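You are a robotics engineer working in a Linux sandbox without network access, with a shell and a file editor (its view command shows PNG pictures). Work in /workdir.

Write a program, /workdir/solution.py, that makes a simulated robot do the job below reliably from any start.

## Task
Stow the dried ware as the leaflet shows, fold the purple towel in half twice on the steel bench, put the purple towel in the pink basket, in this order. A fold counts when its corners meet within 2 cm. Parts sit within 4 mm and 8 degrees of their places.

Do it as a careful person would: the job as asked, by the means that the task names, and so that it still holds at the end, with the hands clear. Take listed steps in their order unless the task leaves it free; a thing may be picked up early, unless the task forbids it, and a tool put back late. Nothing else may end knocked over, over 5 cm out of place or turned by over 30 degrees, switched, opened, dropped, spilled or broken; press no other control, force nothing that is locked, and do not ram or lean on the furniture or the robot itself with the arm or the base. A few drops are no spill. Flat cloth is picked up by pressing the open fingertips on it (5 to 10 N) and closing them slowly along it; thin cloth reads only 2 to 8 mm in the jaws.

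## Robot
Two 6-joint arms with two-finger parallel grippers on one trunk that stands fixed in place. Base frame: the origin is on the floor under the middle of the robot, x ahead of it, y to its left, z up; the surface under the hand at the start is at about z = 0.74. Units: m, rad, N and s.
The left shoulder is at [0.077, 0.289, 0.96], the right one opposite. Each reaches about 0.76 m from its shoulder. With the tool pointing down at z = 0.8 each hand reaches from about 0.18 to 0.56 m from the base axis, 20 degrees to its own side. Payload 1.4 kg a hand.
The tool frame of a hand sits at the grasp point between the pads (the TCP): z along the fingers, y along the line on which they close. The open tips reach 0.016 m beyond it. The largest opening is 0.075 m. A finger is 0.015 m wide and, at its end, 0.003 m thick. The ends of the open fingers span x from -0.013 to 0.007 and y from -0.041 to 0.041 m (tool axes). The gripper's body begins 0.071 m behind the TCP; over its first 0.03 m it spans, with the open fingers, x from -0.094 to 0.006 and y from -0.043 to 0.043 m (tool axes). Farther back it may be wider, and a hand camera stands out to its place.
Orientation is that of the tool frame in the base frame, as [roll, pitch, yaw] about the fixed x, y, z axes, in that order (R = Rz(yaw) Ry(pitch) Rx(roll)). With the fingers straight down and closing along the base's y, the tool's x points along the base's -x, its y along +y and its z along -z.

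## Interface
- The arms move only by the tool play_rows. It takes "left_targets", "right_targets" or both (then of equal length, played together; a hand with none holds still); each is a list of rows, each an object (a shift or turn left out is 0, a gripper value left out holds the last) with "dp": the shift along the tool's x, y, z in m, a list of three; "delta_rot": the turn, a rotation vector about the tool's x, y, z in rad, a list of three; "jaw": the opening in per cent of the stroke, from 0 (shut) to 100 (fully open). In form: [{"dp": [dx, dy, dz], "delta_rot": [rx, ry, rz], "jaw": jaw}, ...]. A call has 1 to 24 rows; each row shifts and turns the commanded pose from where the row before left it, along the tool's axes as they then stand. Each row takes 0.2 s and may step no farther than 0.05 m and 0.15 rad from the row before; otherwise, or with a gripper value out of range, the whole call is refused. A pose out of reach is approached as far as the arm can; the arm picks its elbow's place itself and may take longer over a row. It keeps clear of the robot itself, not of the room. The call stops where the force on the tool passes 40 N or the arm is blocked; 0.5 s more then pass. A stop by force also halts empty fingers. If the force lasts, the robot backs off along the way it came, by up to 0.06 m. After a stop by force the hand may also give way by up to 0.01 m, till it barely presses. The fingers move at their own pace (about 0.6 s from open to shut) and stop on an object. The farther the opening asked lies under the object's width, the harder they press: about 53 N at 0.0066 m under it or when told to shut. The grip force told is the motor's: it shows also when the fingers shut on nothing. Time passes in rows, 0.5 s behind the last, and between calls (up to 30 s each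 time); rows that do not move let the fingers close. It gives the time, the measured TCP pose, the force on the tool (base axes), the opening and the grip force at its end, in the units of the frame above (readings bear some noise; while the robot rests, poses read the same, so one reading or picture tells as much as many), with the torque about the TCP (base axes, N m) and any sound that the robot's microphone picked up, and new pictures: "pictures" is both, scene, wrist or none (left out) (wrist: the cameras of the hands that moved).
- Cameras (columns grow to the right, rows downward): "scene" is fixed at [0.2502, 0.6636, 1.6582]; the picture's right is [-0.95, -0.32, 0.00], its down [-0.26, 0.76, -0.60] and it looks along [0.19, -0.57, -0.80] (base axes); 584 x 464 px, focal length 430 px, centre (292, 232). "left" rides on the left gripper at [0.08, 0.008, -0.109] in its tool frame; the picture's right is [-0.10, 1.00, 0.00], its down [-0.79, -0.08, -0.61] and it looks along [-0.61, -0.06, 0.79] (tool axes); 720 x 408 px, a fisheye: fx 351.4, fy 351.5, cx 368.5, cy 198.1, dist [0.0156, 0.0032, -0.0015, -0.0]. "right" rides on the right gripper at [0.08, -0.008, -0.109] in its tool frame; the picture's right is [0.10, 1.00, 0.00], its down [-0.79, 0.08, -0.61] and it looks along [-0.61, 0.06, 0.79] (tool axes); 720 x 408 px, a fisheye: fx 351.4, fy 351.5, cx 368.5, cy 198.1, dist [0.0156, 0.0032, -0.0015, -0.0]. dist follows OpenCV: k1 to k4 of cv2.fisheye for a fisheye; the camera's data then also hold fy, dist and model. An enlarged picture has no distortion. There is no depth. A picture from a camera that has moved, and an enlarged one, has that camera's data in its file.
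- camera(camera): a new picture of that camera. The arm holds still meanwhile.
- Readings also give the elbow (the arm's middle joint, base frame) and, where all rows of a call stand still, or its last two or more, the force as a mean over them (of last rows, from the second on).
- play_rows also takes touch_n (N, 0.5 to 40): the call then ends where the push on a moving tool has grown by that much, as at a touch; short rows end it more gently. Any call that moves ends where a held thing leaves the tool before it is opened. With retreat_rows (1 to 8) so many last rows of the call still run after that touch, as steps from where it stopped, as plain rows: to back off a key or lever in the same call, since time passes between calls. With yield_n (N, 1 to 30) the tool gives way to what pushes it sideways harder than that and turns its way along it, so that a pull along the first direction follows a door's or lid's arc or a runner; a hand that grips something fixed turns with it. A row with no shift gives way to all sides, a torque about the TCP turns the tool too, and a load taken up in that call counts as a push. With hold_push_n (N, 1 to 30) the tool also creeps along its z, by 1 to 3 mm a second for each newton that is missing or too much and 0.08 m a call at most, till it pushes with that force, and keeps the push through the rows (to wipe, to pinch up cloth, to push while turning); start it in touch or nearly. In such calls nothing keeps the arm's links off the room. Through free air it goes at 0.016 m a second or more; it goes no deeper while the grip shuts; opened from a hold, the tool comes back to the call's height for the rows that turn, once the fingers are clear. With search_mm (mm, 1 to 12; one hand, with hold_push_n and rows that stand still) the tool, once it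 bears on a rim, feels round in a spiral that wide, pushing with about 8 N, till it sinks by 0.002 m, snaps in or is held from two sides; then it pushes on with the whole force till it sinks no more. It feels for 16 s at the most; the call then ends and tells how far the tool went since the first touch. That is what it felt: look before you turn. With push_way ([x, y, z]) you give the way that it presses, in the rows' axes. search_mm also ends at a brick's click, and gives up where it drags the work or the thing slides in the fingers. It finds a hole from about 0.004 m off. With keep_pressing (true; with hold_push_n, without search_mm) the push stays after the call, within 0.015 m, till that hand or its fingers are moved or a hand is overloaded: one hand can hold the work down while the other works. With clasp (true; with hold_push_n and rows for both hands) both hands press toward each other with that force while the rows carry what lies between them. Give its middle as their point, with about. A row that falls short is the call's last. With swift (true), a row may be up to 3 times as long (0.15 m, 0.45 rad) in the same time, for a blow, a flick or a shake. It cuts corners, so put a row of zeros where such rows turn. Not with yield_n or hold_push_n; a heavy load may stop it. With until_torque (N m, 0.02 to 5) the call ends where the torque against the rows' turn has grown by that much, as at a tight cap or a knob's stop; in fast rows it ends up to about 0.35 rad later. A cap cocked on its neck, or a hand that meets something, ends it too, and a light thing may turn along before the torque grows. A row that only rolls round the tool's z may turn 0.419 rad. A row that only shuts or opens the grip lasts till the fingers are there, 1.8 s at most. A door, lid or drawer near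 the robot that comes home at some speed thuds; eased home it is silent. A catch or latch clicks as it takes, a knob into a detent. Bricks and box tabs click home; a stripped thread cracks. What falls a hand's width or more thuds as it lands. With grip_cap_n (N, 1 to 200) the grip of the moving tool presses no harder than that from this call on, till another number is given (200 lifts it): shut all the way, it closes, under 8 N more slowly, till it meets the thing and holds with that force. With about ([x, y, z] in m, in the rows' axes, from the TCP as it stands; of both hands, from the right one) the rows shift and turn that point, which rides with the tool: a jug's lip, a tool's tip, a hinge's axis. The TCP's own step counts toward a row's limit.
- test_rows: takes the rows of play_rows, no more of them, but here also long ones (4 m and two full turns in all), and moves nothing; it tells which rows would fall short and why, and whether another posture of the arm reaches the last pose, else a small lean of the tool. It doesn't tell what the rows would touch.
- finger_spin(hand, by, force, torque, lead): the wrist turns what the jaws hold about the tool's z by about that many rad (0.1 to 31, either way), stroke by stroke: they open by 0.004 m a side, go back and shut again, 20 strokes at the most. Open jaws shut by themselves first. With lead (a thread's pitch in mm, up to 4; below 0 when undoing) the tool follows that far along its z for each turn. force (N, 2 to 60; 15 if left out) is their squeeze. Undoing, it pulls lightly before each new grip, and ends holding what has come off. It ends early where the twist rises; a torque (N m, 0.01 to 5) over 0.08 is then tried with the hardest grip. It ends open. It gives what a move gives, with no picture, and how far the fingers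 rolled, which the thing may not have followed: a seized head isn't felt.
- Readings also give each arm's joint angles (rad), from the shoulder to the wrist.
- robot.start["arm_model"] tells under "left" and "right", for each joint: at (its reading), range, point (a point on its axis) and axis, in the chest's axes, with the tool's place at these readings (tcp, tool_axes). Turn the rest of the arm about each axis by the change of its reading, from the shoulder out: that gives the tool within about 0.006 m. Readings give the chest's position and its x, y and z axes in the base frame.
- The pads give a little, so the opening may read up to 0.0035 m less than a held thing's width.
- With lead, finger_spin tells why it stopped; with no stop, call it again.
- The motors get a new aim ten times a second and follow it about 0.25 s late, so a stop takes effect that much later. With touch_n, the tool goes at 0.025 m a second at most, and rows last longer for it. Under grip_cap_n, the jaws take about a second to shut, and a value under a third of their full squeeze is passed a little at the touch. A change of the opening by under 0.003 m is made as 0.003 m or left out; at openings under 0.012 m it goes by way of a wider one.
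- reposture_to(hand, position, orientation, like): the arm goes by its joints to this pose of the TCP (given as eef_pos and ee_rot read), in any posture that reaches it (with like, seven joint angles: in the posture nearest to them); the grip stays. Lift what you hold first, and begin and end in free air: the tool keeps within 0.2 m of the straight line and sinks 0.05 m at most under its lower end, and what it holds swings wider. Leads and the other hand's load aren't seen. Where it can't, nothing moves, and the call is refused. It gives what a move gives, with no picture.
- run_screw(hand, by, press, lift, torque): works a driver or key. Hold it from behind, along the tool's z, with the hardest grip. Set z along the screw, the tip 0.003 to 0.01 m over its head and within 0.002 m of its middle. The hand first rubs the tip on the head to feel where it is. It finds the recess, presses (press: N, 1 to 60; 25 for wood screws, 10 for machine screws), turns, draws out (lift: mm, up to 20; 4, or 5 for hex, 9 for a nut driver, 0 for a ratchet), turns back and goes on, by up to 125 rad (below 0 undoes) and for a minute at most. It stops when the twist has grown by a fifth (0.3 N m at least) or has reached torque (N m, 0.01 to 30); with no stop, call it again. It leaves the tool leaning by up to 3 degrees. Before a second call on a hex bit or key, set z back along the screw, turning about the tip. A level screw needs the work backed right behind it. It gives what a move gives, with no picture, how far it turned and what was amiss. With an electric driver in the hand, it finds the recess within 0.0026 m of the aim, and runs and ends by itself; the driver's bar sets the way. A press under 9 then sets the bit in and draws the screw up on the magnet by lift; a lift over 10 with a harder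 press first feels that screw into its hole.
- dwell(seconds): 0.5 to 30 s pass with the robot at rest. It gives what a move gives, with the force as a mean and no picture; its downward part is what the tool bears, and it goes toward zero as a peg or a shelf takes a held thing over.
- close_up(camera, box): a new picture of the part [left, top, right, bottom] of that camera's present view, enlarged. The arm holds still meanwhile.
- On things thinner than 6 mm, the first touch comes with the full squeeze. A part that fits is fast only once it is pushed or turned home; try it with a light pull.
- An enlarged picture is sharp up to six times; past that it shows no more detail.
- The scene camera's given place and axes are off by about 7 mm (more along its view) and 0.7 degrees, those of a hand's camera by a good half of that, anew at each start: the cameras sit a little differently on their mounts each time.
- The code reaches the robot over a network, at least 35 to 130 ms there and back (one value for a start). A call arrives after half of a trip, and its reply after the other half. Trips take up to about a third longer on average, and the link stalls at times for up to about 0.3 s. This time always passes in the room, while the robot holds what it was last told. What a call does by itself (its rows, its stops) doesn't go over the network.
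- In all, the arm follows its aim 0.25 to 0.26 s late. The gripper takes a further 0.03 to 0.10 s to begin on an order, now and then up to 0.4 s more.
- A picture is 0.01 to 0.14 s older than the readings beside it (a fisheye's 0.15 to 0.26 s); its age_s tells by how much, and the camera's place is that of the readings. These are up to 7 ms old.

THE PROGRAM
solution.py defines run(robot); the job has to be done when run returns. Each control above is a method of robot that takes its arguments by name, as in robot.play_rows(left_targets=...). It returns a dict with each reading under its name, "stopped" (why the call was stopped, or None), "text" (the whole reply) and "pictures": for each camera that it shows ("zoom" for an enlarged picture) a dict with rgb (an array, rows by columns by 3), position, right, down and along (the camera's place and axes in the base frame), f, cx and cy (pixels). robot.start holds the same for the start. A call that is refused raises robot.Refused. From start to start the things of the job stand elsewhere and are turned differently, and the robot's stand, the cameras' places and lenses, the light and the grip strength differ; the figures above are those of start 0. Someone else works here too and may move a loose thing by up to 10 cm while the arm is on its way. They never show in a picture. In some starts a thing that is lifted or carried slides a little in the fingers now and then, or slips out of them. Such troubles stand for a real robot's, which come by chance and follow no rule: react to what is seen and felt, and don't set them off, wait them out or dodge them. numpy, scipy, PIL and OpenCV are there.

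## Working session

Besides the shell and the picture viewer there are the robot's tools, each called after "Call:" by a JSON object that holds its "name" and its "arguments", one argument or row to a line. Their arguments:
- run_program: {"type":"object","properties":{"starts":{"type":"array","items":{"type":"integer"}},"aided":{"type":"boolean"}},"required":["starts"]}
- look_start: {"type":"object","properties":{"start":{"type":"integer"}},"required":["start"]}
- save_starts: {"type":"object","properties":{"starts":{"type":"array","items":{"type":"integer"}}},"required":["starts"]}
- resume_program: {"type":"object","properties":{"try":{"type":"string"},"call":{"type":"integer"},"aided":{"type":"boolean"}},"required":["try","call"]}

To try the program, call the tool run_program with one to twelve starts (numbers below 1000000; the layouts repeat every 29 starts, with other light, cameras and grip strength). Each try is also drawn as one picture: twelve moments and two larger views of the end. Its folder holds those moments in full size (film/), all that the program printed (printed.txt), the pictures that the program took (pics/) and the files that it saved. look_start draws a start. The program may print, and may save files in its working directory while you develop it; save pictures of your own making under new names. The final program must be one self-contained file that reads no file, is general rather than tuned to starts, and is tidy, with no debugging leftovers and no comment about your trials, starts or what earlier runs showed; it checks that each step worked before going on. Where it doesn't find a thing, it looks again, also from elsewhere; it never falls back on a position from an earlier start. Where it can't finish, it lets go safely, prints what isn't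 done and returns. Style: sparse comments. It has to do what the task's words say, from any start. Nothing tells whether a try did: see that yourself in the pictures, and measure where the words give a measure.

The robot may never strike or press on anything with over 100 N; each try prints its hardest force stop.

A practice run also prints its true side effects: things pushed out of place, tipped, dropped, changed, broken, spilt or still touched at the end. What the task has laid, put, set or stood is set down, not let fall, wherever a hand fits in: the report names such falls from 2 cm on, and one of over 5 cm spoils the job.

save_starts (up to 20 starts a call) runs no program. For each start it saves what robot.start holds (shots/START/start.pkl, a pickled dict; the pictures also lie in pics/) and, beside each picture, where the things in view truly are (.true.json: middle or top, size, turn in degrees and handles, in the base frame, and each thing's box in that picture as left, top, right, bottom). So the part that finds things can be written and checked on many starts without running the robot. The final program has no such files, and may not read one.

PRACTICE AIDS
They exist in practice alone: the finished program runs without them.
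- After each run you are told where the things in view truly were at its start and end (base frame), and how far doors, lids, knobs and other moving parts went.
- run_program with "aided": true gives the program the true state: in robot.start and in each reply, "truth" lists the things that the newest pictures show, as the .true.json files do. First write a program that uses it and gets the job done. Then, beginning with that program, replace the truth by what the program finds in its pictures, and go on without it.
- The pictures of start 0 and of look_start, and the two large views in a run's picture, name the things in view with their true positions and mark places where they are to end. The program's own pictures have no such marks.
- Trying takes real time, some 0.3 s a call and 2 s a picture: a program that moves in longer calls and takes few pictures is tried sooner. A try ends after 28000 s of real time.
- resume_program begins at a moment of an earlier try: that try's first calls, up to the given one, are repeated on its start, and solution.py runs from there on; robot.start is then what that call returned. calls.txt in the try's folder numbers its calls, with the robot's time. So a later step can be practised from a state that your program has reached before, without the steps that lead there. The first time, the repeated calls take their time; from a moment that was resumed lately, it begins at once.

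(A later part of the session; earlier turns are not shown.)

```bash
cd /workdir && cat src/d_room.py src/e_ware.py src/dev.py
```

```text
SURE = {BOWL: 0.7, SMALL_BASIN: 0.45, LARGE_BASIN: 0.45}


def hand_points(p, R, gap):
    """Points on a hand's outside: those of the fingers, and those of its body and camera."""
    finger = np.array([[0, 3, 16], [6, 7, -12], [-22, 5, -12], [8, 17, -40], [-38, 12, -40], [8, 24, -68], [-50, 22, -68]]) * 1e-3
    body = [(x, y, z) for x in (0.006, -0.045, -0.094) for y in (-0.05, 0, 0.05) for z in (-0.07, -0.11)]
    body += [(x, y, z) for x in (0.05, 0.098) for y in (-0.024, 0.024) for z in (-0.095, -0.135)]
    body += [(x, y, z) for x in (-0.005, -0.085) for y in (-0.04, 0.04) for z in (-0.17, -0.24)]
    fingers = np.concatenate([(finger + vec(0, gap / 2, 0)) * (1, s, 1) for s in (1, -1)])
    return p + fingers @ R.T, p + np.array(body) @ R.T


class Room:
    """What the cameras have shown: things that stand still serve as landmarks for the arms' calibration."""

    def __init__(self, body):
        self.body, self.robot = body, body.robot
        self.views, self.things = [], []
        self.fixed, self.stand = 0, None

    def all_of(self, kind):
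        return [t for t in self.things if t.kind is kind]

    def snap(self, arm):
        return View(self.robot.camera(camera=arm.side)["pictures"][arm.side], arm)

    def mark(self, view, reach, others=()):
        others = [*self.things, *others]
        for thing in self.things:
            view.marks.pop(thing, None)
            if np.linalg.norm(thing.p - view.p) < 0.8:
                marks, count = view.trace(thing, reach, others)
                close = (np.abs(view.misfit(thing, marks)[0]) < 0.5 * reach).sum()
                if close >= max(8, 0.45 * count):
                    view.marks[thing] = marks

    def take_in(self, view, doubt=0.02, others=()):
        """Adds a picture: finds where it was taken from, and improves the calibration by it."""
        view.align([t for t in self.things if np.linalg.norm(t.p - view.p) < 0.8], [*self.things, *others], doubt)
        self.mark(view, 3, others)
        self.views = self.views[:self.fixed] + self.views[self.fixed:][-24:] + [view]
        adjust(self.views, (30, 10, 3, 1) if doubt > 0.03 else (6, 2))
        self.mark(view, 2, others)
        adjust(self.views, (1,))
        view.arm.slack = view.x
        return view

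    def look(self, arm, others=()):
        return self.take_in(self.snap(arm), others=others)

    def locate(self, view, thing):
        """A loose thing as this picture shows it; it may have been moved. None if it is not seen."""
        seen = Thing(thing.kind, thing.p)
        others = [t for t in self.things if t is not thing]
        share, size = view.fit(seen, (4, 2, 2), others)
        if share < SURE[thing.kind] or size < 0.35:
            found = [f for f in view.spot(thing.kind, thing.p, 0.13, ROUND, others, 0.005)
                     if f[0] > SURE[thing.kind] and all(dist(f[1].p, t.p) > 0.09 for t in others if t.kind.discs)]
            if not found:
                return None
            seen = found[0][1]
        self.things = [*others, seen]
        return seen

    def clearance(self, points, skip=()):
        """About how far the nearest of these points stays from the bench and what stands on it."""
        gaps = [points[:, 2] - BENCH - 0.008]
        for thing in self.things:
            if thing.kind.discs and thing not in skip:
                gaps.append(np.maximum(np.linalg.norm((points - thing.p)[:, :2], axis=1) - thing.kind.radius,
                                       points[:, 2] - thing.p[2] - thing.kind.height))
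        local = (points - self.stand.p) @ self.stand.R
        for a, b in (*POSTS, RAIL, *PEGS):
            t = ((local - a) @ (b - a) / ((b - a) @ (b - a))).clip(0, 1)
            gaps.append(np.linalg.norm(local - a - t[:, None] * (b - a), axis=1) - 0.015)
        return np.min(gaps)

    def find_fingers(self, view):
        """The fingers' outline tells how the camera sits on its mount."""
        arm, fingers = view.arm, Thing(FINGERS, np.zeros(3))
        fingers.outline = finger_outline(view.gap)
        if not any(v.arm is arm for v in self.views):
            trials = grid(*[(0.0135, 0.0015)] * 3)
            arm.x[11:14] -= trials[view.votes(fingers, trials, 2).argmax(), :3] @ view.hand[1]
            view.update()
        view.marks[fingers] = view.trace(fingers, 3)[0]
        view.mask()

    def explore(self, view):
        """Takes in a picture of an arm that is not calibrated yet, and the bowls that it shows."""
        count = sum(v.arm is view.arm and len(v.marks) > 1 for v in self.views)
        self.find_fingers(view)
        if count:
            self.take_in(view, (0.08, 0.06, 0.045)[min(count, 3) - 1])
        else:
            self.views.append(view)
        if len(self.all_of(BOWL)) < BOWLS or not count:
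            for share, seen in view.spot(BOWL, at(view.p + 0.25 * view.R[:, 2], TRAY_FLOOR), 0.35, LOOSE, self.things,
                                         step=0.008, heights=(0.02, 0.02)):
                if share > 0.85 and np.linalg.norm(seen.p - view.p) < 0.5 and self.free(seen.p, 0.11):
                    self.things.append(Thing(BOWL, at(seen.p, TRAY_FLOOR)))
                    view.marks[self.things[-1]] = view.trace(seen, 2, self.things)[0]
            adjust(self.views, (30, 10, 3, 1))
        view.maps = {}
        return [t for t in view.marks if t.kind is BOWL]

    def free(self, places, room):
        out = np.ones(np.shape(places)[:-1], bool)
        for thing in self.things:
            if thing.kind.discs:
                out &= np.linalg.norm((places - thing.p)[..., :2], axis=-1) > room
        return out

    def vote(self, views, kind, around, span, step=0.006, turns=None, R=None, room=0.0):
        """The best place for a thing by several pictures, fitted to them; with its agreement."""
        thing = Thing(kind, at(around, kind.foot), R, ROUND if turns is None else ON_BENCH)
        trials = grid((span[0], step), (span[1], step), None, None, None, turns)
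        trials = trials[self.free(thing.p + trials[:, :3], room)]
        places, score = thing.p + trials[:, :3], np.zeros(len(trials))
        for view in views:
            near = np.linalg.norm(places - view.p, axis=1) < 0.6
            near &= view.sees(view.project(places), -1000 * np.abs(kind.outline[:, :2]).max())
            if near.any():
                score[near] += np.maximum(view.votes(thing, trials[near], 4, 32) - 0.25, 0)
        best = 0.0, np.zeros(6)
        for _ in range(3):
            thing.x = thing.mean = trials[score.argmax()]
            score[np.linalg.norm(trials[:, :2] - thing.x[:2], axis=1) < 2.5 * step] = 0
            best = max(best, (self.refit(views, thing), thing.x), key=lambda f: f[0])
        share, thing.x = best
        thing.mean = thing.x * (1, 1, 0, 0, 0, 1)
        return thing, share

    def refit(self, views, thing, reaches=(10, 6, 3, 2)):
        """Fits one thing to several pictures; gives the share of its visible outline that agrees."""
        views = [v for v in views if np.linalg.norm(thing.p - v.p) < 0.6]
        for reach in reaches:
            traced = [(v, v.trace(thing, reach, self.things)[0]) for v in views]
            for _ in range(2):
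                sums = [v.normal_equations(thing, marks, 0.6 * reach) for v, marks in traced]
                A, b = sum(s[0] for s in sums) + np.zeros((6, 6)), sum(s[1] for s in sums) + np.zeros(6)
                T = twists(thing.p) * thing.spread
                thing.x = thing.x - thing.spread * np.linalg.solve(
                    T.T @ A @ T + np.eye(6), T.T @ b + (thing.x - thing.mean) / thing.spread)
        shares = np.array([v.agreement(thing, self.things) for v in views] + [(0, 0.1)])
        return shares[:, 0] @ shares[:, 1] / max(shares[:, 1].sum(), 0.6)

    def settle(self):
        for reach in (3, 2):
            for view in self.views:
                self.mark(view, reach)
            adjust(self.views, (reach / 2,) * 2)

    def vantage(self, arm, target, R, distance=0.3, above=20):
        """A hand's pose from which its camera sees the target just over the fingertips."""
        ray = vec(-np.sin(np.radians(38 - above)), 0, np.cos(np.radians(38 - above)))
        return target - R @ (arm.mount[0] + distance * ray), R

    def seek(self, kind, around, span, least, views=None, **search):
        """Adds a thing if the pictures so far show it clearly."""
        thing, share = self.vote(views or self.views, kind, around, span, **search)
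        if share < least:
            return None
        self.things.append(thing)
        self.settle()
        return thing

    def ware_middle(self, arm):
        places = [t.p for t in self.things if t.kind.discs and t.p[1] * arm.sign > 0]
        return at(np.mean(places, axis=0), BENCH + 0.04) if places else None

    def tour(self, poses):
        self.body.move({arm: [pose] for arm, pose in poses.items()}, rest=3, jaw=OPEN)
        for arm in poses:
            self.explore(self.snap(arm))

    def survey(self):
        """Finds the ware, the trays and the stand, and calibrates both arms on them."""
        left, right = arms = self.body.arms
        for places in (((0.25, 0.24), (0.22, -0.46)), ((0.3, 0.33), (0.2, -0.58)), ((0.3, 0.15), (0.3, -0.35))):
            poses = {arm: (at(p, 0.98), tool()) for arm, p in zip(arms, places) if self.ware_middle(arm) is None}
            if poses:
                self.tour(poses)
        if any(self.ware_middle(arm) is None for arm in arms):
            raise GiveUp("no bowls were found")
        for tilt, roll, distance in ((22, -75, 0.29), (8, 35, 0.33), (20, -20, 0.3)):
            middles = {arm: self.ware_middle(arm) for arm in arms}
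            self.tour({arm: self.vantage(arm, p, tool(arm.azimuth(p), tilt, roll * arm.sign), distance)
                       for arm, p in middles.items()})
            for kind in (LARGE_BASIN, SMALL_BASIN):
                if not self.all_of(kind):
                    self.seek(kind, (0.38, -0.1), (0.24, 0.66), 0.42, room=0.12)
        for arm in arms:
            self.seek(TRAY, self.ware_middle(arm), (0.12, 0.12), 0.6, [v for v in self.views if v.arm is arm],
                      step=0.008, turns=(0.2, 0.05))
        middle = (self.ware_middle(left)[1] + self.ware_middle(right)[1]) / 2
        self.tour({arm: (vec(0.37, middle + 0.17 * arm.sign, 0.96), tool(-20 * arm.sign, 15)) for arm in arms})
        ring, share = self.vote(self.views[-4:], RING, (0.6, middle), (0.15, 0.3), room=0.12)
        if share < 0.5:
            raise GiveUp("the stand was not found")
        self.stand = self.seek(STAND, ring.p, (0.003, 0.003), 0.3, step=0.003, turns=(0.3, 0.01))
        self.fixed = len(self.views)


# For a pinch on the rim: its radius and height, the slope of the wall, how deep the tips go, the mass, the nesting step.
PINCH = {BOWL: (0.0595, 0.053, 22, 0.014, 0.2),
         SMALL_BASIN: (0.0745, 0.05, 42, 0.02, 0.1),
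         LARGE_BASIN: (0.0885, 0.056, 42, 0.024, 0.15)}
SEAT = {LARGE_BASIN: 0.005, SMALL_BASIN: 0.003, BOWL: 0.003}
BOWL_STEP = 0.013
AJAR = 0.032


def pinch_pose(kind, centre, azimuth, side, lean):
    """The hand's pose for a pinch on the rim of an upright vessel."""
    radius, height, slope, depth, _ = PINCH[kind]
    square = tool(azimuth + 180, slope, 90 * side)
    R = square @ about((0, 1, 0), lean)
    return centre + radius * heading(azimuth) + height * UP + depth * square[:, 2] - TIP * R[:, 2], R


def upright(axis):
    """The least turn that makes an axis vertical."""
    return turn(unit(np.cross(axis, UP)) * np.arccos(np.clip(axis[2], -1, 1)))


class Job:
    """What the steps share: the robot, the room and ways through it."""

    def __init__(self, room):
        self.room, self.body = room, room.body

    def travel(self, arm, p, R, over=0.9, **options):
        """Goes up, across and down to a pose."""
        start, R0 = arm.goal()
        path = [(at(start, over), R0)] if start[2] < over - 0.01 and dist(start, p) > 0.03 else []
        if p[2] < over - 0.01 and dist(start, p) > 0.03:
            path.append((at(p, over), R))
        return self.body.move({arm: [*path, (p, R)]}, **options)

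    def park(self, arm, **options):
        if dist(arm.p, (0.26, 0.33 * arm.sign)) > 0.02:
            self.travel(arm, vec(0.26, 0.33 * arm.sign, 0.97), tool(), 0.95, **options)

    def ease(self, arm, p, R, gap, skip=(), back=0.0):
        """How well a pose suits: 0 is best, above 1 it cannot be taken."""
        reach = min(arm.spare(p, R), arm.spare(p + back * UP, R))
        if reach < 0.06:
            return 9.0
        fingers, body = hand_points(p, R, gap)
        room = min(self.room.clearance(fingers, skip), self.room.clearance(body) - 0.004)
        inner = dist(p - 0.2 * R[:, 2], arm.foot)
        if room < 0.002 or inner < 0.13:
            return 9.0
        return 0.35 * max(0, 1 - reach / 0.3) + 0.4 * max(0, 1 - room / 0.015) + 0.2 * max(0, 1 - inner / 0.2)


class Stacking(Job):
    """Nests the basins and bowls on the stand's ring."""

    def __init__(self, room):
        super().__init__(room)
        self.stack = []

    def seat(self, kind):
        if not self.stack:
            return self.room.stand.point(0, 0, SEAT[kind])
        top = self.stack[-1]
        if top.kind is BOWL:
            return top.p + BOWL_STEP * UP
        return at(self.room.stand.p, top.p[2] + SEAT[kind])

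    def hover(self):
        return max([BENCH + 0.06] + [t.p[2] + t.kind.height for t in self.stack]) + 0.015

    def plan(self, arm, thing):
        """The pinch that suits both the vessel's place and its seat."""
        kind, seat, plans = thing.kind, self.seat(thing.kind), []
        home = arm.azimuth(seat) + 180
        for side in (1, -1):
            for lean in (0, -12, -24, -36, -45):
                there = min(self.ease(arm, *pinch_pose(kind, seat, home + a, side, lean), 0.02, self.stack, self.hover() - seat[2])
                            for a in range(-90, 91, 15))
                if there < 1:
                    here, azimuth = min((self.ease(arm, *pinch_pose(kind, thing.p, a, side, lean), AJAR, [thing], 0.07), a)
                                        for a in range(0, 360, 10))
                    plans.append((here + there + abs(lean) / 100, azimuth, side, lean))
        if not plans or min(plans)[0] > 5:
            raise GiveUp(f"the {kind.name} is out of reach")
        return min(plans)[1:]

    def in_hand(self, view, held):
        """The held vessel's pose in the hand, measured anew; None if it is not there."""
        (p, R), (kind, offset, axes) = view.hand, held
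        thing = Thing(kind, p + R @ offset, R @ axes, vec(0.008, 0.008, 0.008, 0.12, 0.12, 0.12))
        share, _ = view.agreement(thing)
        if share < SURE[kind] + 0.1:
            trials = grid((0.006, 0.003), None, (0.009, 0.003), (0.3, 0.025), (0.3, 0.025), (0.1, 0.05))
            pivot = p + 0.008 * R[:, 2] - thing.p
            spins = trials[:, 3:] @ R.T
            trials = np.c_[trials[:, :3] @ R.T + pivot - Rotation.from_rotvec(spins).apply(pivot), spins]
            thing.x = thing.mean = trials[view.votes(thing, trials, 4, 32).argmax()]
            view.fit(thing, (8, 5))
        share, size = view.fit(thing, (3, 2, 2))
        log('   in hand %.2f %.2f'%(share,size),(R.T@(thing.p-p)*1e3).round(1),'tilt',np.degrees(np.arccos(thing.R[2,2])).round(1),(R.T@np.degrees(np.cross(UP,thing.R[:,2]))).round(1))
        if share < SURE[kind] or size < 0.25:
            return None
        return kind, R.T @ (thing.p - p), R.T @ thing.R

    def pick(self, arm, thing):
        body, room = self.body, self.room
        for _ in range(4):
            pinch = self.plan(arm, thing)
            log('plan',thing.kind.name,pinch)
            p, R = pinch_pose(thing.kind, thing.p, *pinch)
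            self.travel(arm, p - 0.035 * R[:, 2] + 0.025 * UP, R, 0.88, jaw=AJAR, rest=3)
            seen = room.locate(room.look(arm), thing)
            if seen is None:
                raise GiveUp("lost")
            moved, thing = dist(seen.p, thing.p), seen
            log('   moved',moved)
            if moved < 0.012:
                break
        p, R = pinch_pose(thing.kind, thing.p, *pinch)
        body.go(arm, p - 0.022 * R[:, 2], R, step=0.02, rest=1)
        body.trim(arm, p - 0.022 * R[:, 2], R, 0.002, 1)
        body.shift(arm, 0.022 * R[:, 2], step=0.008, rest=1)
        state(body,'at grasp',[arm]); log('   miss',R.T@(arm.p-p)*1e3)
        body.trim(arm, p, R, 0.0015, 1)
        p, R = arm.pose
        body.grip([arm], 0.012, 2)
        body.grip([arm], 0)
        state(body,'closed',[arm])
        held = thing.kind, R.T @ (thing.p - p), R.T
        log('   expect',held[1]*1e3)
        room.things.remove(thing)
        arm.burden = PINCH[thing.kind][4]
        body.shift(arm, 0.03 * UP, step=0.01, rest=3)
        state(body,'lifted',[arm])
        view=room.snap(arm); tr(body.robot.last,thing.kind,arm.p)
        return self.in_hand(view, held)

    def holding(self, arm, held, centre, spin=0.0, R=None):
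        """The hand's pose that holds the vessel upright at a place."""
        R = arm.R if R is None else R
        R = about(UP, spin) @ upright(R @ held[2][:, 2]) @ R
        return centre - R @ held[1], R

    def carried(self, arm, held):
        p, R = arm.pose
        return Thing(held[0], p + R @ held[1], R @ held[2])

    def put(self, arm, held):
        body, room, kind = self.body, self.room, held[0]
        seat, high = self.seat(kind), self.hover()
        cost, spin = min((self.ease(arm, *self.holding(arm, held, seat, s), 0.02, self.stack, high - seat[2]), s) for s in range(0, 360, 6))
        log('   put',cost,spin)
        first = self.holding(arm, held, at(self.carried(arm, held).p, BENCH + 0.08))
        last = self.holding(arm, held, at(seat, high), spin)
        before = last[0] - 0.1 * heading(arm.azimuth(seat)), last[1]
        middle = arm.midway(first, before)
        middle = self.holding(arm, held, at(middle[0] + middle[1] @ held[1], high), R=middle[1])
        body.move({arm: [first, middle, before, last]}, step=0.03, angle=0.1, rest=3)
        state(body,'hover',[arm])
        view = room.look(arm, [self.carried(arm, held)])
        log('   marks',[t.kind.name for t in view.marks],np.degrees(view.x).round(2)); tr(body.robot.last,kind,arm.p)
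        held = self.in_hand(view, held)
        seat = self.seat(kind)
        above = 0.008 if kind is not SMALL_BASIN else 0.016
        p, R = self.holding(arm, held, seat + above * UP)
        body.trim(arm, at(p, arm.p[2]), R, 0.002, 1)
        body.shift(arm, (p[2] - arm.p[2]) * UP, step=0.012, rest=1)
        state(body,'low',[arm]); log('   miss',(arm.p-p)*1e3)
        body.trim(arm, p, R, 0.0008)
        state(body,'trim',[arm]); log('   miss',(arm.p-p)*1e3)
        view = room.snap(arm); tr(body.robot.last,kind,arm.p); log('   est',self.carried(arm,held).p-room.stand.p)
        body.shift(arm, -0.009 * UP, step=0.003, rest=1)
        state(body,'down',[arm]); log('   miss',(arm.p-p)*1e3)
        view = room.snap(arm); tr(body.robot.last,kind,arm.p); log('   est',self.carried(arm,held).p-room.stand.p)
        body.grip([arm], arm.gap + 0.01, 3)
        arm.burden = 0
        state(body,'open',[arm])
        view = room.snap(arm); tr(body.robot.last,kind,arm.p)
        body.shift(arm, -0.03 * arm.R[:, 2], step=0.008)
        body.shift(arm, 0.045 * UP - 0.01 * heading(arm.azimuth(seat)), jaw=AJAR, rest=3)
        thing = Thing(kind, seat, spread=vec(0.006, 0.006, 0.008, 0.06, 0.06, 1e-5))
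        view = room.look(arm, [thing]); tr(body.robot.last,kind,arm.p)
        share = view.fit(thing, (8, 5, 3, 2, 2))
        log('   placed',share,(thing.p-room.stand.p)*1e3,np.degrees(thing.x[3:]))
        self.stack.append(thing)
        room.things.append(thing)

    def run(self):
        room = self.room
        for kind in [LARGE_BASIN, SMALL_BASIN] + [BOWL] * BOWLS:
            loose = [t for t in room.all_of(kind) if t not in self.stack]
            thing = min(loose, key=lambda t: dist(t.p, room.stand.p) - (t.p[1] < 0))
            arm = self.body.left if thing.p[1] > room.stand.p[1] - 0.15 else self.body.right
            self.park(self.body.left if arm is self.body.right else self.body.right)
            self.put(arm, self.pick(arm, thing))

import pickle, os, time
np.set_printoptions(precision=4,suppress=True,linewidth=200)
LOGF=open('log.txt','w')
def log(*a):
    print(*a,file=LOGF,flush=True)
def state(b,tag='',arms=None):
    for a in arms or b.arms:
        p,R=a.pose; g=a.goal()
        log('%6.1f'%b.reply['time_s'],tag,a.side[0],p,'err',np.round((p-g[0])*1000,1),np.round(np.degrees(turn_of(R@g[1].T)),1),'F',a.force,'gap',a.gap,b.reply[a.side+'_grip_force'],b.reply['stopped'] or '')
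def things(rep,name): return [t for t in rep.get('truth',[]) if name in t['name']]
class Tape:
    "records every call, so that a run can be replayed offline"
    def __init__(s,robot): s.r=robot; s.start=robot.start; s.calls=[]; s.Refused=robot.Refused; s.truth={}
    def __getattr__(s,name):
        def f(**k):
            r=getattr(s.r,name)(**k); s.calls.append((name,k,r)); s.last=r
            if r.get('stopped'): log('   STOP',name,r['stopped'])
            return r
        return f
    def save(s): pickle.dump((s.start,s.calls),open('tape.pkl','wb'))
def szoom(robot,P,w):
    c=Camera(robot.start['pictures']['scene'])
    u,v=c.project(P); w=w*c.f[0]/np.linalg.norm(P-c.p); h=w*464/584
    u=np.clip(u,w/2,584-w/2); v=np.clip(v,h/2,464-h/2)
    return robot.close_up(camera='scene',box=[int(u-w/2),int(v-h/2),int(u+w/2),int(v+h/2)])
def wzoom(room,view,P,w):
    u,v=view.project(P); h=min(w,400); u=np.clip(u,w/2,720-w/2); v=np.clip(v,h/2,408-h/2)
    return View(room.robot.close_up(camera=view.arm.side,box=[int(u-w/2),int(v-h/2),int(u+w/2),int(v+h/2)])['pictures']['zoom'],view.arm)
def report(room):
    for a in room.body.arms:
        log(a.side,'off',np.degrees(a.x[:6]).round(2),'foot',(a.x[6:9]*1e3).round(1),np.degrees(a.x[9:11]).round(2),'mount',(a.x[11:14]*1e3).round(1),np.degrees(a.x[14:17]).round(2),'sag',np.degrees(a.x[17:]).round(2))
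    log(' '.join(v.arm.side[0]+':'+''.join(t.kind.name[0] for t in v.marks) for v in room.views))
    log([(t.kind.name,*np.round(t.p[:2]*1e3).astype(int).tolist()) for t in room.things])
STANDXY=[]
def tr(rep,kind,near):
    for t in things(rep,'stand'): STANDXY[:]=[vec(*t['centre'][:2],.74)+(0,.1245,0)]
    T=things(rep,{'bowl':'bowl','small basin':'small nest','large basin':'large nest'}[kind.name])
    if T and STANDXY:
        T=sorted(T,key=lambda t:np.linalg.norm(vec(*t['centre'])-near-(0,0,.2)) if dist(t['centre'],near)<.12 else 9)[:1]
        log('   TRUE',[(np.round((vec(*t['centre'])-STANDXY[0])*1e3,1).tolist(),t['tilt']) for t in T])
```

Call:
{"name": "run_program", "arguments": {
  "starts": [0,1,7],
  "aided": true
}}

```text
start 0: the program crashed; ended at 219 s after 150 calls; force stops 0; side effects: none; picture: runs/010_start0/film.png
truly, at the start (base frame, m): ware stand middle [0.595, -0.131, 0.881], turned -90.0 degrees; large nesting basin middle [0.422, -0.582, 0.773], turned -90.0 degrees; small nesting basin middle [0.265, -0.445, 0.77], turned -90.0 degrees; blue-rimmed rice bowl middle [0.35, 0.26, 0.771], turned -90.0 degrees; blue-rimmed rice bowl middle [0.239, 0.361, 0.771], turned -90.0 degrees; blue-rimmed rice bowl middle [0.239, 0.159, 0.771], turned -90.0 degrees; blue-rimmed rice bowl middle [0.461, 0.361, 0.771], turned -90.0 degrees; blue-rimmed rice bowl middle [0.461, 0.159, 0.771], turned -90.0 degrees; blue-rimmed rice bowl middle [0.24, -0.618, 0.771], turned -90.0 degrees; short ladle middle [0.579, -0.52, 0.753], turned -90.0 degrees; short ladle middle [0.635, -0.56, 0.753], turned 90.0 degrees; short ladle middle [0.691, -0.52, 0.753], turned -90.0 degrees; purple towel middle [0.312, -0.138, 0.755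], its own corners [[0.365, -0.178, 0.741], [0.337, -0.082, 0.741], [0.228, -0.046, 0.742], [0.27, -0.294, 0.745]], 45% lying open; steel bench top [0.57, -0.33, 0.74], turned -90.0 degrees; ware basket top [0.621, 0.234, 0.744], turned -90.0 degrees; blue draining tray middle [0.35, -0.52, 0.745], turned -90.0 degrees
truly, at the end (base frame, m): ware stand middle [0.595, -0.131, 0.881], turned -90.0 degrees; large nesting basin middle [0.595, -0.006, 0.777], turned 10.0 degrees; small nesting basin middle [0.595, -0.006, 0.778], turned 27.0 degrees; blue-rimmed rice bowl middle [0.593, -0.006, 0.806], turned -16.0 degrees; blue-rimmed rice bowl middle [0.239, 0.361, 0.771], turned -90.0 degrees; blue-rimmed rice bowl middle [0.239, 0.159, 0.771], turned -90.0 degrees; blue-rimmed rice bowl middle [0.461, 0.361, 0.771], turned -90.0 degrees; blue-rimmed rice bowl middle [0.596, -0.008, 0.792], turned -31.0 degrees; blue-rimmed rice bowl middle [0.596, -0.008, 0.783], turned 82.0 degrees; short ladle middle [0.579, -0.52, 0.753], turned -90.0 degrees; short ladle middle [0.635, -0.56, 0.753], turned 90.0 degrees; short ladle middle [0.691, -0.52, 0.753], turned -90.0 degrees; purple towel middle [0.312, -0.138, 0.755], its own corners [[0.365, -0.178, 0.741], [0.337, -0.082, 0.741], [0.228, -0.046, 0.742], [0.27, -0.294, 0.745]], 45% lying open; steel bench top [0.57, -0.33, 0.74], turned -90.0 degrees; ware basket top [0.621, 0.234, 0.744], turned -90.0 degrees; pink basket middle [0.621, 0.234, 0.757], turned -90.0 degrees
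Traceback (most recent call last):
  File "solution.py", line 1155, in run
    Stacking(room).run(); report(room)
    ~~~~~~~~~~~~~~~~~~^^
  File "solution.py", line 1107, in run
    self.put(arm, self.pick(arm, thing))
    ~~~~~~~~^^^^^^^^^^^^^^^^^^^^^^^^^^^^
  File "solution.py", line 1077, in put
    p, R = self.holding(arm, held, seat + above * UP)
           ~~~~~~~~~~~~^^^^^^^^^^^^^^^^^^^^^^^^^^^^^^
  File "solution.py", line 1053, in holding
    R = about(UP, spin) @ upright(R @ held[2][:, 2]) @ R
                                      ~~~~^^^
TypeError: 'NoneType' object is not subscriptable

start 1: the program crashed; ended at 112 s after 73 calls; force stops 0; side effects: ware bowl5 is still touched; picture: runs/010_start1/film.png
truly, at the start (base frame, m): ware stand middle [0.645, -0.081, 0.881], turned -90.0 degrees; large nesting basin middle [0.472, -0.532, 0.773], turned -90.0 degrees; small nesting basin middle [0.315, -0.395, 0.77], turned -90.0 degrees; blue-rimmed rice bowl middle [0.4, 0.31, 0.771], turned -90.0 degrees; blue-rimmed rice bowl middle [0.289, 0.411, 0.771], turned -90.0 degrees; blue-rimmed rice bowl middle [0.289, 0.209, 0.771], turned -90.0 degrees; blue-rimmed rice bowl middle [0.511, 0.411, 0.771], turned -90.0 degrees; blue-rimmed rice bowl middle [0.511, 0.209, 0.771], turned -90.0 degrees; blue-rimmed rice bowl middle [0.29, -0.568, 0.771], turned -90.0 degrees; short ladle middle [0.629, -0.47, 0.753], turned -90.0 degrees; short ladle middle [0.685, -0.51, 0.753], turned 90.0 degrees; short ladle middle [0.741, -0.47, 0.753], turned -90.0 degrees; purple towel middle [0.362, -0.088, 0.755], its own corners [[0.415, -0.128, 0.741], [0.387, -0.032, 0.741], [0.278, 0.004, 0.742], [0.32, -0.244, 0.745]], 45% lying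 open; steel bench top [0.62, -0.28, 0.74], turned -90.0 degrees; ware basket top [0.685, 0.272, 0.744], turned -93.0 degrees; blue draining tray middle [0.4, -0.47, 0.745], turned -90.0 degrees
truly, at the end (base frame, m): ware stand middle [0.645, -0.081, 0.881], turned -90.0 degrees; large nesting basin middle [0.643, 0.042, 0.778], turned 15.0 degrees; small nesting basin middle [0.643, 0.038, 0.779], turned 26.0 degrees; blue-rimmed rice bowl middle [0.4, 0.31, 0.771], turned -90.0 degrees; blue-rimmed rice bowl middle [0.289, 0.209, 0.771], turned -90.0 degrees; blue-rimmed rice bowl middle [0.511, 0.411, 0.771], turned -90.0 degrees; blue-rimmed rice bowl middle [0.511, 0.209, 0.771], turned -90.0 degrees; blue-rimmed rice bowl middle [0.284, -0.566, 0.798], turned -95.0 degrees; short ladle middle [0.629, -0.47, 0.753], turned -90.0 degrees; short ladle middle [0.685, -0.51, 0.753], turned 90.0 degrees; short ladle middle [0.741, -0.47, 0.753], turned -90.0 degrees; purple towel middle [0.362, -0.088, 0.755], its own corners [[0.415, -0.128, 0.741], [0.387, -0.032, 0.741], [0.278, 0.004, 0.742], [0.32, -0.244, 0.745]], 45% lying open; steel bench top [0.62, -0.28, 0.74], turned -90.0 degrees; ware basket top [0.685, 0.272, 0.744], turned -93.0 degrees; blue draining tray middle [0.4, -0.47, 0.745], turned -90.0 degrees; blue draining tray middle [0.4, 0.31, 0.745], turned -90.0 degrees
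Traceback (most recent call last):
  File "solution.py", line 1155, in run
    Stacking(room).run(); report(room)
    ~~~~~~~~~~~~~~~~~~^^
  File "solution.py", line 1107, in run
    self.put(arm, self.pick(arm, thing))
    ~~~~~~~~^^^^^^^^^^^^^^^^^^^^^^^^^^^^
  File "solution.py", line 1070, in put
    body.move({arm: [first, middle, before, last]}, step=0.03, angle=0.1, rest=3)
    ~~~~~~~~~^^^^^^^^^^^^^^^^^^^^^^^^^^^^^^^^^^^^^^^^^^^^^^^^^^^^^^^^^^^^^^^^^^^^
  File "solution.py", line 326, in move
    poses[arm] += [arm.leaned(*blend(now[arm], to[arm], (i + 1) / n)) for i in range(n)]
                   ~~~~~~~~~~^^^^^^^^^^^^^^^^^^^^^^^^^^^^^^^^^^^^^^^^
  File "solution.py", line 262, in leaned
    raise GiveUp(f"the {self.side} hand cannot reach {np.round(p, 3)}")
<run_path>.GiveUp: the right hand cannot reach [ 0.484 -0.054  0.869]

start 7: the program crashed; ended at 248 s after 175 calls; force stops 0; side effects: none; picture: runs/010_start7/film.png
truly, at the start (base frame, m): ware stand middle [0.595, -0.18, 0.881], turned -90.0 degrees; large nesting basin middle [0.422, -0.632, 0.773], turned -90.0 degrees; small nesting basin middle [0.265, -0.495, 0.77], turned -90.0 degrees; blue-rimmed rice bowl middle [0.35, 0.21, 0.771], turned -90.0 degrees; blue-rimmed rice bowl middle [0.239, 0.311, 0.771], turned -90.0 degrees; blue-rimmed rice bowl middle [0.239, 0.109, 0.771], turned -90.0 degrees; blue-rimmed rice bowl middle [0.461, 0.311, 0.771], turned -90.0 degrees; blue-rimmed rice bowl middle [0.461, 0.109, 0.771], turned -90.0 degrees; blue-rimmed rice bowl middle [0.24, -0.668, 0.771], turned -90.0 degrees; short ladle middle [0.579, -0.57, 0.753], turned -90.0 degrees; short ladle middle [0.635, -0.61, 0.753], turned 90.0 degrees; short ladle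 middle [0.691, -0.569, 0.753], turned -90.0 degrees; purple towel middle [0.312, -0.187, 0.755], its own corners [[0.365, -0.227, 0.741], [0.337, -0.132, 0.741], [0.228, -0.096, 0.742], [0.27, -0.344, 0.745]], 45% lying open; steel bench top [0.57, -0.38, 0.74], turned -90.0 degrees; ware basket top [0.621, 0.184, 0.744], turned -90.0 degrees; blue draining tray middle [0.35, -0.57, 0.745], turned -90.0 degrees
truly, at the end (base frame, m): ware stand middle [0.595, -0.18, 0.881], turned -90.0 degrees; large nesting basin middle [0.593, -0.055, 0.777], turned 2.0 degrees; small nesting basin middle [0.598, -0.056, 0.779], turned 15.0 degrees; blue-rimmed rice bowl middle [0.603, -0.06, 0.808], turned 148.0 degrees; blue-rimmed rice bowl middle [0.239, 0.311, 0.771], turned -90.0 degrees; blue-rimmed rice bowl middle [0.239, 0.109, 0.771], turned -90.0 degrees; blue-rimmed rice bowl middle [0.603, -0.059, 0.82], turned -129.0 degrees; blue-rimmed rice bowl middle [0.603, -0.06, 0.796], turned -129.0 degrees; blue-rimmed rice bowl middle [0.603, -0.06, 0.784], turned 58.0 degrees; short ladle middle [0.579, -0.57, 0.753], turned -90.0 degrees; short ladle middle [0.635, -0.61, 0.753], turned 90.0 degrees; short ladle middle [0.691, -0.569, 0.753], turned -90.0 degrees; purple towel middle [0.312, -0.187, 0.755], its own corners [[0.365, -0.227, 0.741], [0.337, -0.132, 0.741], [0.228, -0.096, 0.742], [0.27, -0.344, 0.745]], 45% lying open; steel bench top [0.57, -0.38, 0.74], turned -90.0 degrees; ware basket top [0.621, 0.184, 0.744], turned -90.0 degrees; blue draining tray middle [0.35, -0.57, 0.745], turned -90.0 degrees
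Traceback (most recent call last):
  File "solution.py", line 1155, in run
    Stacking(room).run(); report(room)
    ~~~~~~~~~~~~~~~~~~^^
  File "solution.py", line 1107, in run
    self.put(arm, self.pick(arm, thing))
    ~~~~~~~~^^^^^^^^^^^^^^^^^^^^^^^^^^^^
  File "solution.py", line 1077, in put
    p, R = self.holding(arm, held, seat + above * UP)
           ~~~~~~~~~~~~^^^^^^^^^^^^^^^^^^^^^^^^^^^^^^
  File "solution.py", line 1053, in holding
    R = about(UP, spin) @ upright(R @ held[2][:, 2]) @ R
                                      ~~~~^^^
TypeError: 'NoneType' object is not subscriptable
```

```bash
cd /workdir && cat runs/010_start0/log.txt | cut -c1-220
```

```text
left off [-0.29 -0.3   0.08 -0.96 -1.64 -3.6 ] foot [-7.5  2.3  4. ] [ 0.29 -0.85] mount [3.  0.6 1.8] [-0.06  0.12  0.35] sag [0.08 0.14 0.42]
right off [-0.41 -0.28  0.37  2.61 -1.28  4.33] foot [ 8.3 -1.8 -0.1] [-0.   -1.03] mount [1.6 0.8 1.9] [ 0.01 -0.01 -0.15] sag [0.07 0.15 0.48]
l:fbbbbsbts r:fbblsts l:fbbbbts r:fblsts l:fbbbbbts r:fblst l:fbbbbts r:fblts l:fbblsbtts r:fbblbtts
[('bowl', 344, 263), ('bowl', 233, 162), ('bowl', 233, 364), ('bowl', 455, 161), ('bowl', 233, -615), ('large basin', 416, -578), ('small basin', 259, -442), ('bowl', 456, 364), ('tray', 344, 262), ('tray', 343, -517), (
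6.714626036 22.1
   TRUE [([-245.0, 266.5, 31.0], 0)]
plan large basin (70, 1, 0)
   moved 0.0005252420802815615
  35.0 at grasp r [ 0.4407 -0.5014  0.794 ] err [-1.   2.   1.2] [ 0.6 -0.2 -0.2] F [-2.5  0.   1. ] gap 0.0324 0.0 
   miss [1.5921 0.3183 0.5372]
  38.0 closed r [ 0.4428 -0.5032  0.7942] err [-0.2  0.5  1. ] [-0.  -0.3 -0.1] F [-3.5  1.1 -0.6] gap 0.0082 53.3 
   expect [  0.4999 -29.1086  92.5113]
  39.8 lifted r [ 0.4424 -0.5029  0.8197] err [-0.1  0.7 -2.9] [ 0.1 -0.2 -0.1] F [-0.1  0.3 -2.2] gap 0.0082 52.6 
   TRUE [([-170.0, -576.5, 61.0], 3)]
   in hand 0.71 0.53 [ -2.9 -30.3  94.4] tilt 3.3 [ 2.1  1.8 -1.7]
   put 0.0 96
  47.4 hover r [0.5051 0.0089 0.8655] err [-1.1  0.3 -1.2] [ 0.6  0.5 -0.1] F [-2.9 -2.9 -1.8] gap 0.0082 52.7 
   marks ['bowl', 'tray', 'stand'] [-0.01 -0.06 -0.03 -0.02  0.06 -0.06]
   TRUE [([-2.0, -2.5, 106.0], 0)]
   in hand 0.62 0.54 [ -2.7 -29.7  92.5] tilt 0.1 [-0.1 -0.   0. ]
  50.7 low r [0.5043 0.0062 0.8045] err [-3.1 -0.7 -1. ] [ 0.3  0.7 -0.1] F [-0.5 -1.2 -0.3] gap 0.0082 52.8 
   miss [-3.2592 -2.6413 -0.174 ]
  51.7 trim r [0.5083 0.0088 0.8049] err [-2.2 -0.4 -0.4] [ 0.3  0.7 -0.2] F [-2.2 -2.9 -1. ] gap 0.0082 52.9 
   miss [ 0.6803 -0.0138  0.2675]
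   TRUE [([0.0, -0.5, 42.0], 0)]
   est [ 0.0006 -0.0001  0.0132]
  53.2 down r [0.508  0.0086 0.7989] err [-2.2 -0.3  3. ] [ 0.1  0.4 -0.2] F [-3.1 -1.5  2.6] gap 0.0082 52.8 
   miss [ 0.385  -0.172  -5.7344]
   TRUE [([0.0, -2.5, 37.0], 0)]
   est [ 0.0005 -0.0006  0.0076]
  54.8 open r [0.5097 0.0111 0.7985] err [-1.   1.7  1.6] [ 0.3 -0.2 -0.2] F [-2.9 -3.5  0.9] gap 0.0179 0.1 
   TRUE [([0.0, -2.5, 37.0], 0)]
   TRUE [([0.0, -2.5, 37.0], 0)]
   placed (np.float64(0.6774193548387096), 0.6458333333333334) [ 0.0913 -1.0365  9.1845] [-0.0838  0.0639 -0.    ]
plan small basin (50, 1, 0)
   moved 0.0004239796844083496
  68.6 at grasp r [ 0.3049 -0.3879  0.7917] err [-0.6  2.3  0.7] [ 0.3 -0.1 -0.4] F [-0.7  0.2  1.4] gap 0.032 0.1 
   miss [-0.3152 -0.2374 -0.4249]
  71.0 closed r [ 0.3031 -0.39    0.7919] err [-2.4  0.1  0.8] [ 0.2  0.4 -0.1] F [-1.2  0.4  1.4] gap 0.0082 53.2 
   expect [ -0.0763 -21.7898  83.4018]
  72.9 lifted r [ 0.3061 -0.39    0.8171] err [ 0.8  0.1 -3.7] [ 0.2 -0.6 -0.1] F [ 0.1  0.1 -1.8] gap 0.0082 53.6 
   TRUE [([-325.0, -440.5, 56.0], 3)]
   in hand 0.64 0.60 [ -0.7 -21.9  84.5] tilt 2.3 [ 1.2  1.5 -1.3]
   put 0.0 114
  81.0 hover r [0.5173 0.0138 0.8718] err [-1.7  2.2  1.7] [ 0.5  0.  -0.3] F [-3.5 -3.9 -0.9] gap 0.0082 53.3 
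   marks ['bowl', 'tray', 'stand', 'large basin'] [ 0.02 -0.01  0.   -0.06 -0.02  0.06]
   TRUE [([-4.0, 1.5, 111.0], 0)]
   in hand 0.66 0.60 [  0.1 -21.5  82.9] tilt 0.2 [-0.2  0.  -0. ]
  84.5 low r [0.5194 0.0117 0.8164] err [-2.3  0.2  2. ] [ 0.4  0.4 -0.4] F [-0.9 -0.8  0.2] gap 0.0082 52.6 
   miss [-1.0838 -2.4284  1.0292]
  87.7 trim r [0.5218 0.0152 0.8158] err [-1.1  2.  -3.2] [0.1 0.7 0.4] F [ 2.3  3.  -1.4] gap 0.0082 52.8 
   miss [1.2894 1.0977 0.4335]
   TRUE [([2.0, 0.5, 54.0], 0)]
   est [0.0013 0.0013 0.0268]
  89.3 down r [0.5199 0.0132 0.808 ] err [-2.7  0.1 -1.7] [0.  0.8 0.4] F [-2.1 -1.9  0.6] gap 0.0082 53.1 
   miss [-0.5367 -0.9528 -7.3836]
   TRUE [([0.0, -1.5, 47.0], 0)]
   est [-0.0006 -0.0008  0.0188]
  90.6 open r [0.5228 0.0129 0.8109] err [-0.2 -0.4  0.7] [-0.  -0.5 -0.1] F [2.4 2.2 0.8] gap 0.0179 0.0 
   TRUE [([1.0, -2.5, 43.0], 1)]
   TRUE [([-3.0, 0.5, 38.0], 1)]
   placed (np.float64(0.75), 0.7083333333333334) [-3.0067  0.816  12.6177] [ 0.0636  0.7754 -0.    ]
plan bowl (20, 1, 0)
   moved 0.0007884275296696243
 104.2 at grasp r [ 0.2885 -0.5929  0.7973] err [-0.6  1.3 -0.7] [ 0.  -0.3 -0.4] F [-1.1  2.2  0.9] gap 0.0324 0.1 
   miss [ 2.0353 -0.0845  0.9785]
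 107.6 closed r [ 0.2896 -0.5947  0.7967] err [-0.3  1.  -2.1] [ 0.2 -0.3 -0.6] F [-2.3  1.6 -0.3] gap 0.0035 52.9 
   expect [  0.4863 -36.4397  72.0323]
 109.5 lifted r [ 0.2909 -0.5945  0.8225] err [ 1.3  0.8 -5.6] [-0.1 -0.5 -0.5] F [ 0.2 -0.2 -3.7] gap 0.0035 53.5 
   TRUE [([-351.0, -616.5, 58.0], 3)]
   in hand 1.00 0.73 [ -4.  -36.4  70.5] tilt 2.9 [ 1.8  2.1 -0.9]
   put 0.0 168
 119.5 hover r [ 0.527  -0.0179  0.8718] err [-4.4  0.6 -0.3] [ 0.2  0.6 -0.2] F [-4.8 -2.8 -2.4] gap 0.0031 53.0 
   marks ['bowl', 'bowl', 'tray', 'stand', 'large basin'] [-0.07 -0.07 -0.04 -0.09 -0.02  0.01]
   TRUE [([-3.0, -3.5, 107.0], 2)]
   in hand 1.00 0.75 [ -1.5 -36.8  71.3] tilt 1.9 [-0.3  1.8 -0.6]
 123.6 low r [ 0.5305 -0.0201  0.8195] err [-3.7 -0.6  1.5] [-0.5  0.6 -0.4] F [-1.8 -0.4 -0.7] gap 0.0031 53.4 
   miss [-0.0155 -1.7771  1.5962]
 126.6 trim r [ 0.5304 -0.0174  0.8177] err [-4.3  1.3 -4.6] [0.1 0.9 0.1] F [ 2.8  2.3 -1.8] gap 0.0031 53.0 
   miss [-0.1118  0.9204 -0.2279]
   TRUE [([0.0, 0.5, 51.0], 0)]
   est [-0.0002  0.0012  0.0234]
 128.2 down r [ 0.5283 -0.0191  0.8099] err [-6.1 -0.1 -2.9] [0.  1.1 0.1] F [ 1.5  1.6 -0.4] gap 0.0031 52.7 
   miss [-2.2467 -0.8003 -7.9505]
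   TRUE [([-2.0, -1.5, 44.0], 0)]
   est [-0.0025 -0.0006  0.0154]
 129.5 open r [ 0.5336 -0.0179  0.814 ] err [-1.5  0.6 -0.1] [ 0.3  0.1 -0. ] F [1.8 1.8 0.2] gap 0.0137 0.0 
   TRUE [([3.0, -1.5, 43.0], 0)]
   TRUE [([3.0, -1.5, 43.0], 0)]
   placed (np.float64(1.0), 0.9375) [ 2.1673 -1.3867 16.2483] [-0.3998  0.7133  0.    ]
plan bowl (90, 1, 0)
   moved 0.0005358038843095702
 143.9 at grasp l [0.4542 0.2235 0.8001] err [-0.3  1.7  1.7] [ 0.3 -0.4 -0.3] F [-0.5  0.   1.9] gap 0.032 0.1 
   miss [ 0.2218  0.929  -2.1136]
 147.3 closed l [0.4539 0.2201 0.7962] err [-0.8 -0.1 -0.5] [ 0.4  0.  -0.2] F [-1.8  1.2 -0.4] gap 0.0043 52.9 
   expect [ -0.0725 -34.8001  72.0038]
 149.1 lifted l [0.4545 0.2217 0.8224] err [ 0.1  1.5 -3.7] [ 0.5 -0.  -0. ] F [ 0.8 -0.2 -2.7] gap 0.0043 52.2 
   TRUE [([-129.0, 163.5, 58.0], 4)]
   in hand 1.00 0.69 [ -3.4 -36.9  69.1] tilt 4.0 [ 1.5  3.4 -1.4]
   put 0.0 48
 154.5 hover l [0.5404 0.0308 0.868 ] err [-2.4  3.  -7.6] [ 0.7  1.1 -0.1] F [ 4.  -1.5 -1.5] gap 0.0035 53.0 
   marks ['bowl', 'tray', 'stand', 'large basin', 'bowl'] [ 0.08 -0.01 -0.07 -0.17 -0.02  0.11]
   TRUE [([0.0, -3.5, 104.0], 1)]
   in hand 0.88 0.69 [ -0.4 -34.9  67.2] tilt 2.1 [-0.1  2.  -0.7]
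 158.4 low l [0.5454 0.0258 0.8313] err [-2.7  1.2  0.2] [ 0.6  1.  -0. ] F [-0.1  0.2 -0.2] gap 0.0035 52.5 
   miss [-0.2862 -1.8025  2.4296]
 161.5 trim l [0.5457 0.0269 0.8281] err [-3.   0.7 -2.3] [0.5 0.9 0.3] F [-1.8  1.4 -0.9] gap 0.0035 53.1 
   miss [ 0.0374 -0.6484 -0.7652]
   TRUE [([6.0, -3.5, 64.0], 1)]
   est [ 0.0029 -0.0019  0.0365]
 163.0 down l [0.547  0.0273 0.8221] err [-1.8  1.   0.8] [0.2 0.5 0.2] F [ 3.8 -0.8  3.3] gap 0.0035 53.9 
   miss [ 1.3139 -0.2621 -6.8064]
   TRUE [([7.0, -3.5, 59.0], 1)]
   est [ 0.0044 -0.0017  0.0309]
 164.4 open l [0.5503 0.0246 0.825 ] err [ 0.8 -1.4  2.5] [-0.3 -0.  -0.1] F [-4.4  1.9  0.9] gap 0.0137 0.1 
   TRUE [([6.0, -3.5, 59.0], 1)]
   TRUE [([-5.0, 3.5, 52.0], 0)]
   placed (np.float64(0.3181818181818182), 0.9166666666666666) [ 0.3562  0.887  27.6717] [-0.8818 -0.3822  0.    ]
plan bowl (80, 1, 0)
   moved 0.0005059498078427556
 175.4 at grasp l [0.3543 0.3225 0.7984] err [-0.8  0.5  0.3] [ 0.2 -0.2 -0.4] F [-0.8 -0.8  1.2] gap 0.0316 0.1 
   miss [ 0.7806  0.278  -0.3304]
 177.8 closed l [0.3544 0.3223 0.798 ] err [-0.7  0.3 -0.1] [ 0.2  0.1 -0.1] F [0.2 1.  1.4] gap 0.0035 53.4 
   expect [ -0.9826 -35.8919  73.6119]
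 179.7 lifted l [0.3565 0.3232 0.825 ] err [ 1.3  1.2 -2.8] [ 0.5 -0.5 -0.1] F [ 1.2 -0.4 -3.6] gap 0.0035 53.0 
   TRUE [([-240.0, 267.5, 58.0], 3)]
   in hand 0.82 0.71 [ -2.3 -37.1  73. ] tilt 2.6 [ 2.2  1.4 -0.6]
   put 0.0 72
 185.6 hover l [0.5314 0.0232 0.892 ] err [-2.4  2.7 -0.6] [ 0.3  0.6 -0.2] F [-2.8  2.2 -2.5] gap 0.0035 53.1 
   marks ['bowl', 'tray', 'stand', 'large basin'] [ 0.01 -0.04 -0.08 -0.15 -0.01  0.06]
   TRUE [([-2.0, 2.5, 125.0], 1)]
   in hand 0.85 0.71 [ -0.9 -34.8  70.3] tilt 1.5 [-0.7  1.2 -0.4]
 189.7 low l [0.5326 0.0189 0.8428] err [-6.3  1.9 -0.4] [ 0.8  1.1 -0.3] F [-1.2  1.3  0.2] gap 0.0035 52.8 
   miss [-3.8008 -0.8415 -0.6005]
 192.9 trim l [0.5377 0.0201 0.8434] err [-5.2  2.7 -5.3] [ 0.9  1.4 -0.1] F [-2.2  0.4 -3. ] gap 0.0035 52.2 
   miss [ 1.2748  0.3029 -0.0227]
   TRUE [([3.0, -0.5, 75.0], 1)]
   est [0.0016 0.0011 0.0488]
 194.5 down l [0.5368 0.0199 0.8371] err [-6.1  2.6 -2.6] [ 0.9  1.5 -0.1] F [-2.9  1.5 -0.6] gap 0.0035 52.9 
   miss [ 0.4179  0.1637 -6.3911]
   TRUE [([3.0, -0.5, 70.0], 1)]
   est [0.0007 0.0009 0.0424]
 195.8 open l [0.5405 0.0186 0.8406] err [-3.1  1.6 -0.1] [0.6 0.7 0.1] F [-5.1  1.9 -1. ] gap 0.0137 0.4 
   TRUE [([2.0, -0.5, 66.0], 3)]
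   TRUE [([-2.0, 0.5, 66.0], 6)]
   placed (np.float64(0.6086956521739131), 0.9583333333333334) [ 0.1751  0.1848 40.2156] [1.4113 0.2541 0.    ]
plan bowl (110, 1, 0)
   STOP play_rows stopped in row 13 (left hand): the arm was blocked (forearm on something outside); the commanded pose is now the measured one
   moved 0.0016297428573811676
   STOP play_rows stopped in row 3 (left hand): the arm was blocked; the commanded pose is now the measured one
   STOP play_rows stopped in row 6 (left hand): the arm was blocked (forearm on something outside); the commanded pose is now the measured one
 207.7 at grasp l [0.452  0.4081 0.8379] err [7.1 4.5 3.4] [ 0.8 -2.1 -0. ] F [-1.4 -1.8  4.1] gap 0.0324 0.0 
   miss [-10.437  -31.7117 -29.3493]
   STOP play_rows stopped in row 5 (left hand): the arm was blocked (forearm on something outside); the commanded pose is now the measured one
 211.4 closed l [0.456  0.4095 0.834 ] err [ 0.2 -1.4 -0.4] [ 0.  -0.  -0.2] F [-2.8 -2.9  4.3] gap 0.0 36.2 
   expect [22.2371 -8.2893 97.8363]
 213.2 lifted l [0.4525 0.4112 0.8541] err [-3.2  0.4 -9.7] [-0.6  1.4  0.2] F [ 0.1 -0.2 -1.3] gap 0.0 36.1 
   TRUE [([-134.0, 367.5, 31.0], 0)]
   in hand 1.00 0.79 [ 20.7  -2.2 118.5] tilt 0.3 [ 0.1  0.2 -0.1]
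   put 9.0 0
 219.1 hover l [0.5852 0.0454 0.9545] err [ 0.1  3.8 -5.3] [-0.1  1.4  0.6] F [-2.8  1.5 -0.6] gap 0.0 36.4 
   marks ['stand', 'large basin', 'bowl'] [-0.06  0.04  0.02 -0.02  0.13 -0.04]
   TRUE [([-2.0, 0.5, 66.0], 6)]
   in hand 0.28 0.83 [-18.7 -22.1 111.3] tilt 32.7 [ 17.7 -23.4   9.7]
```

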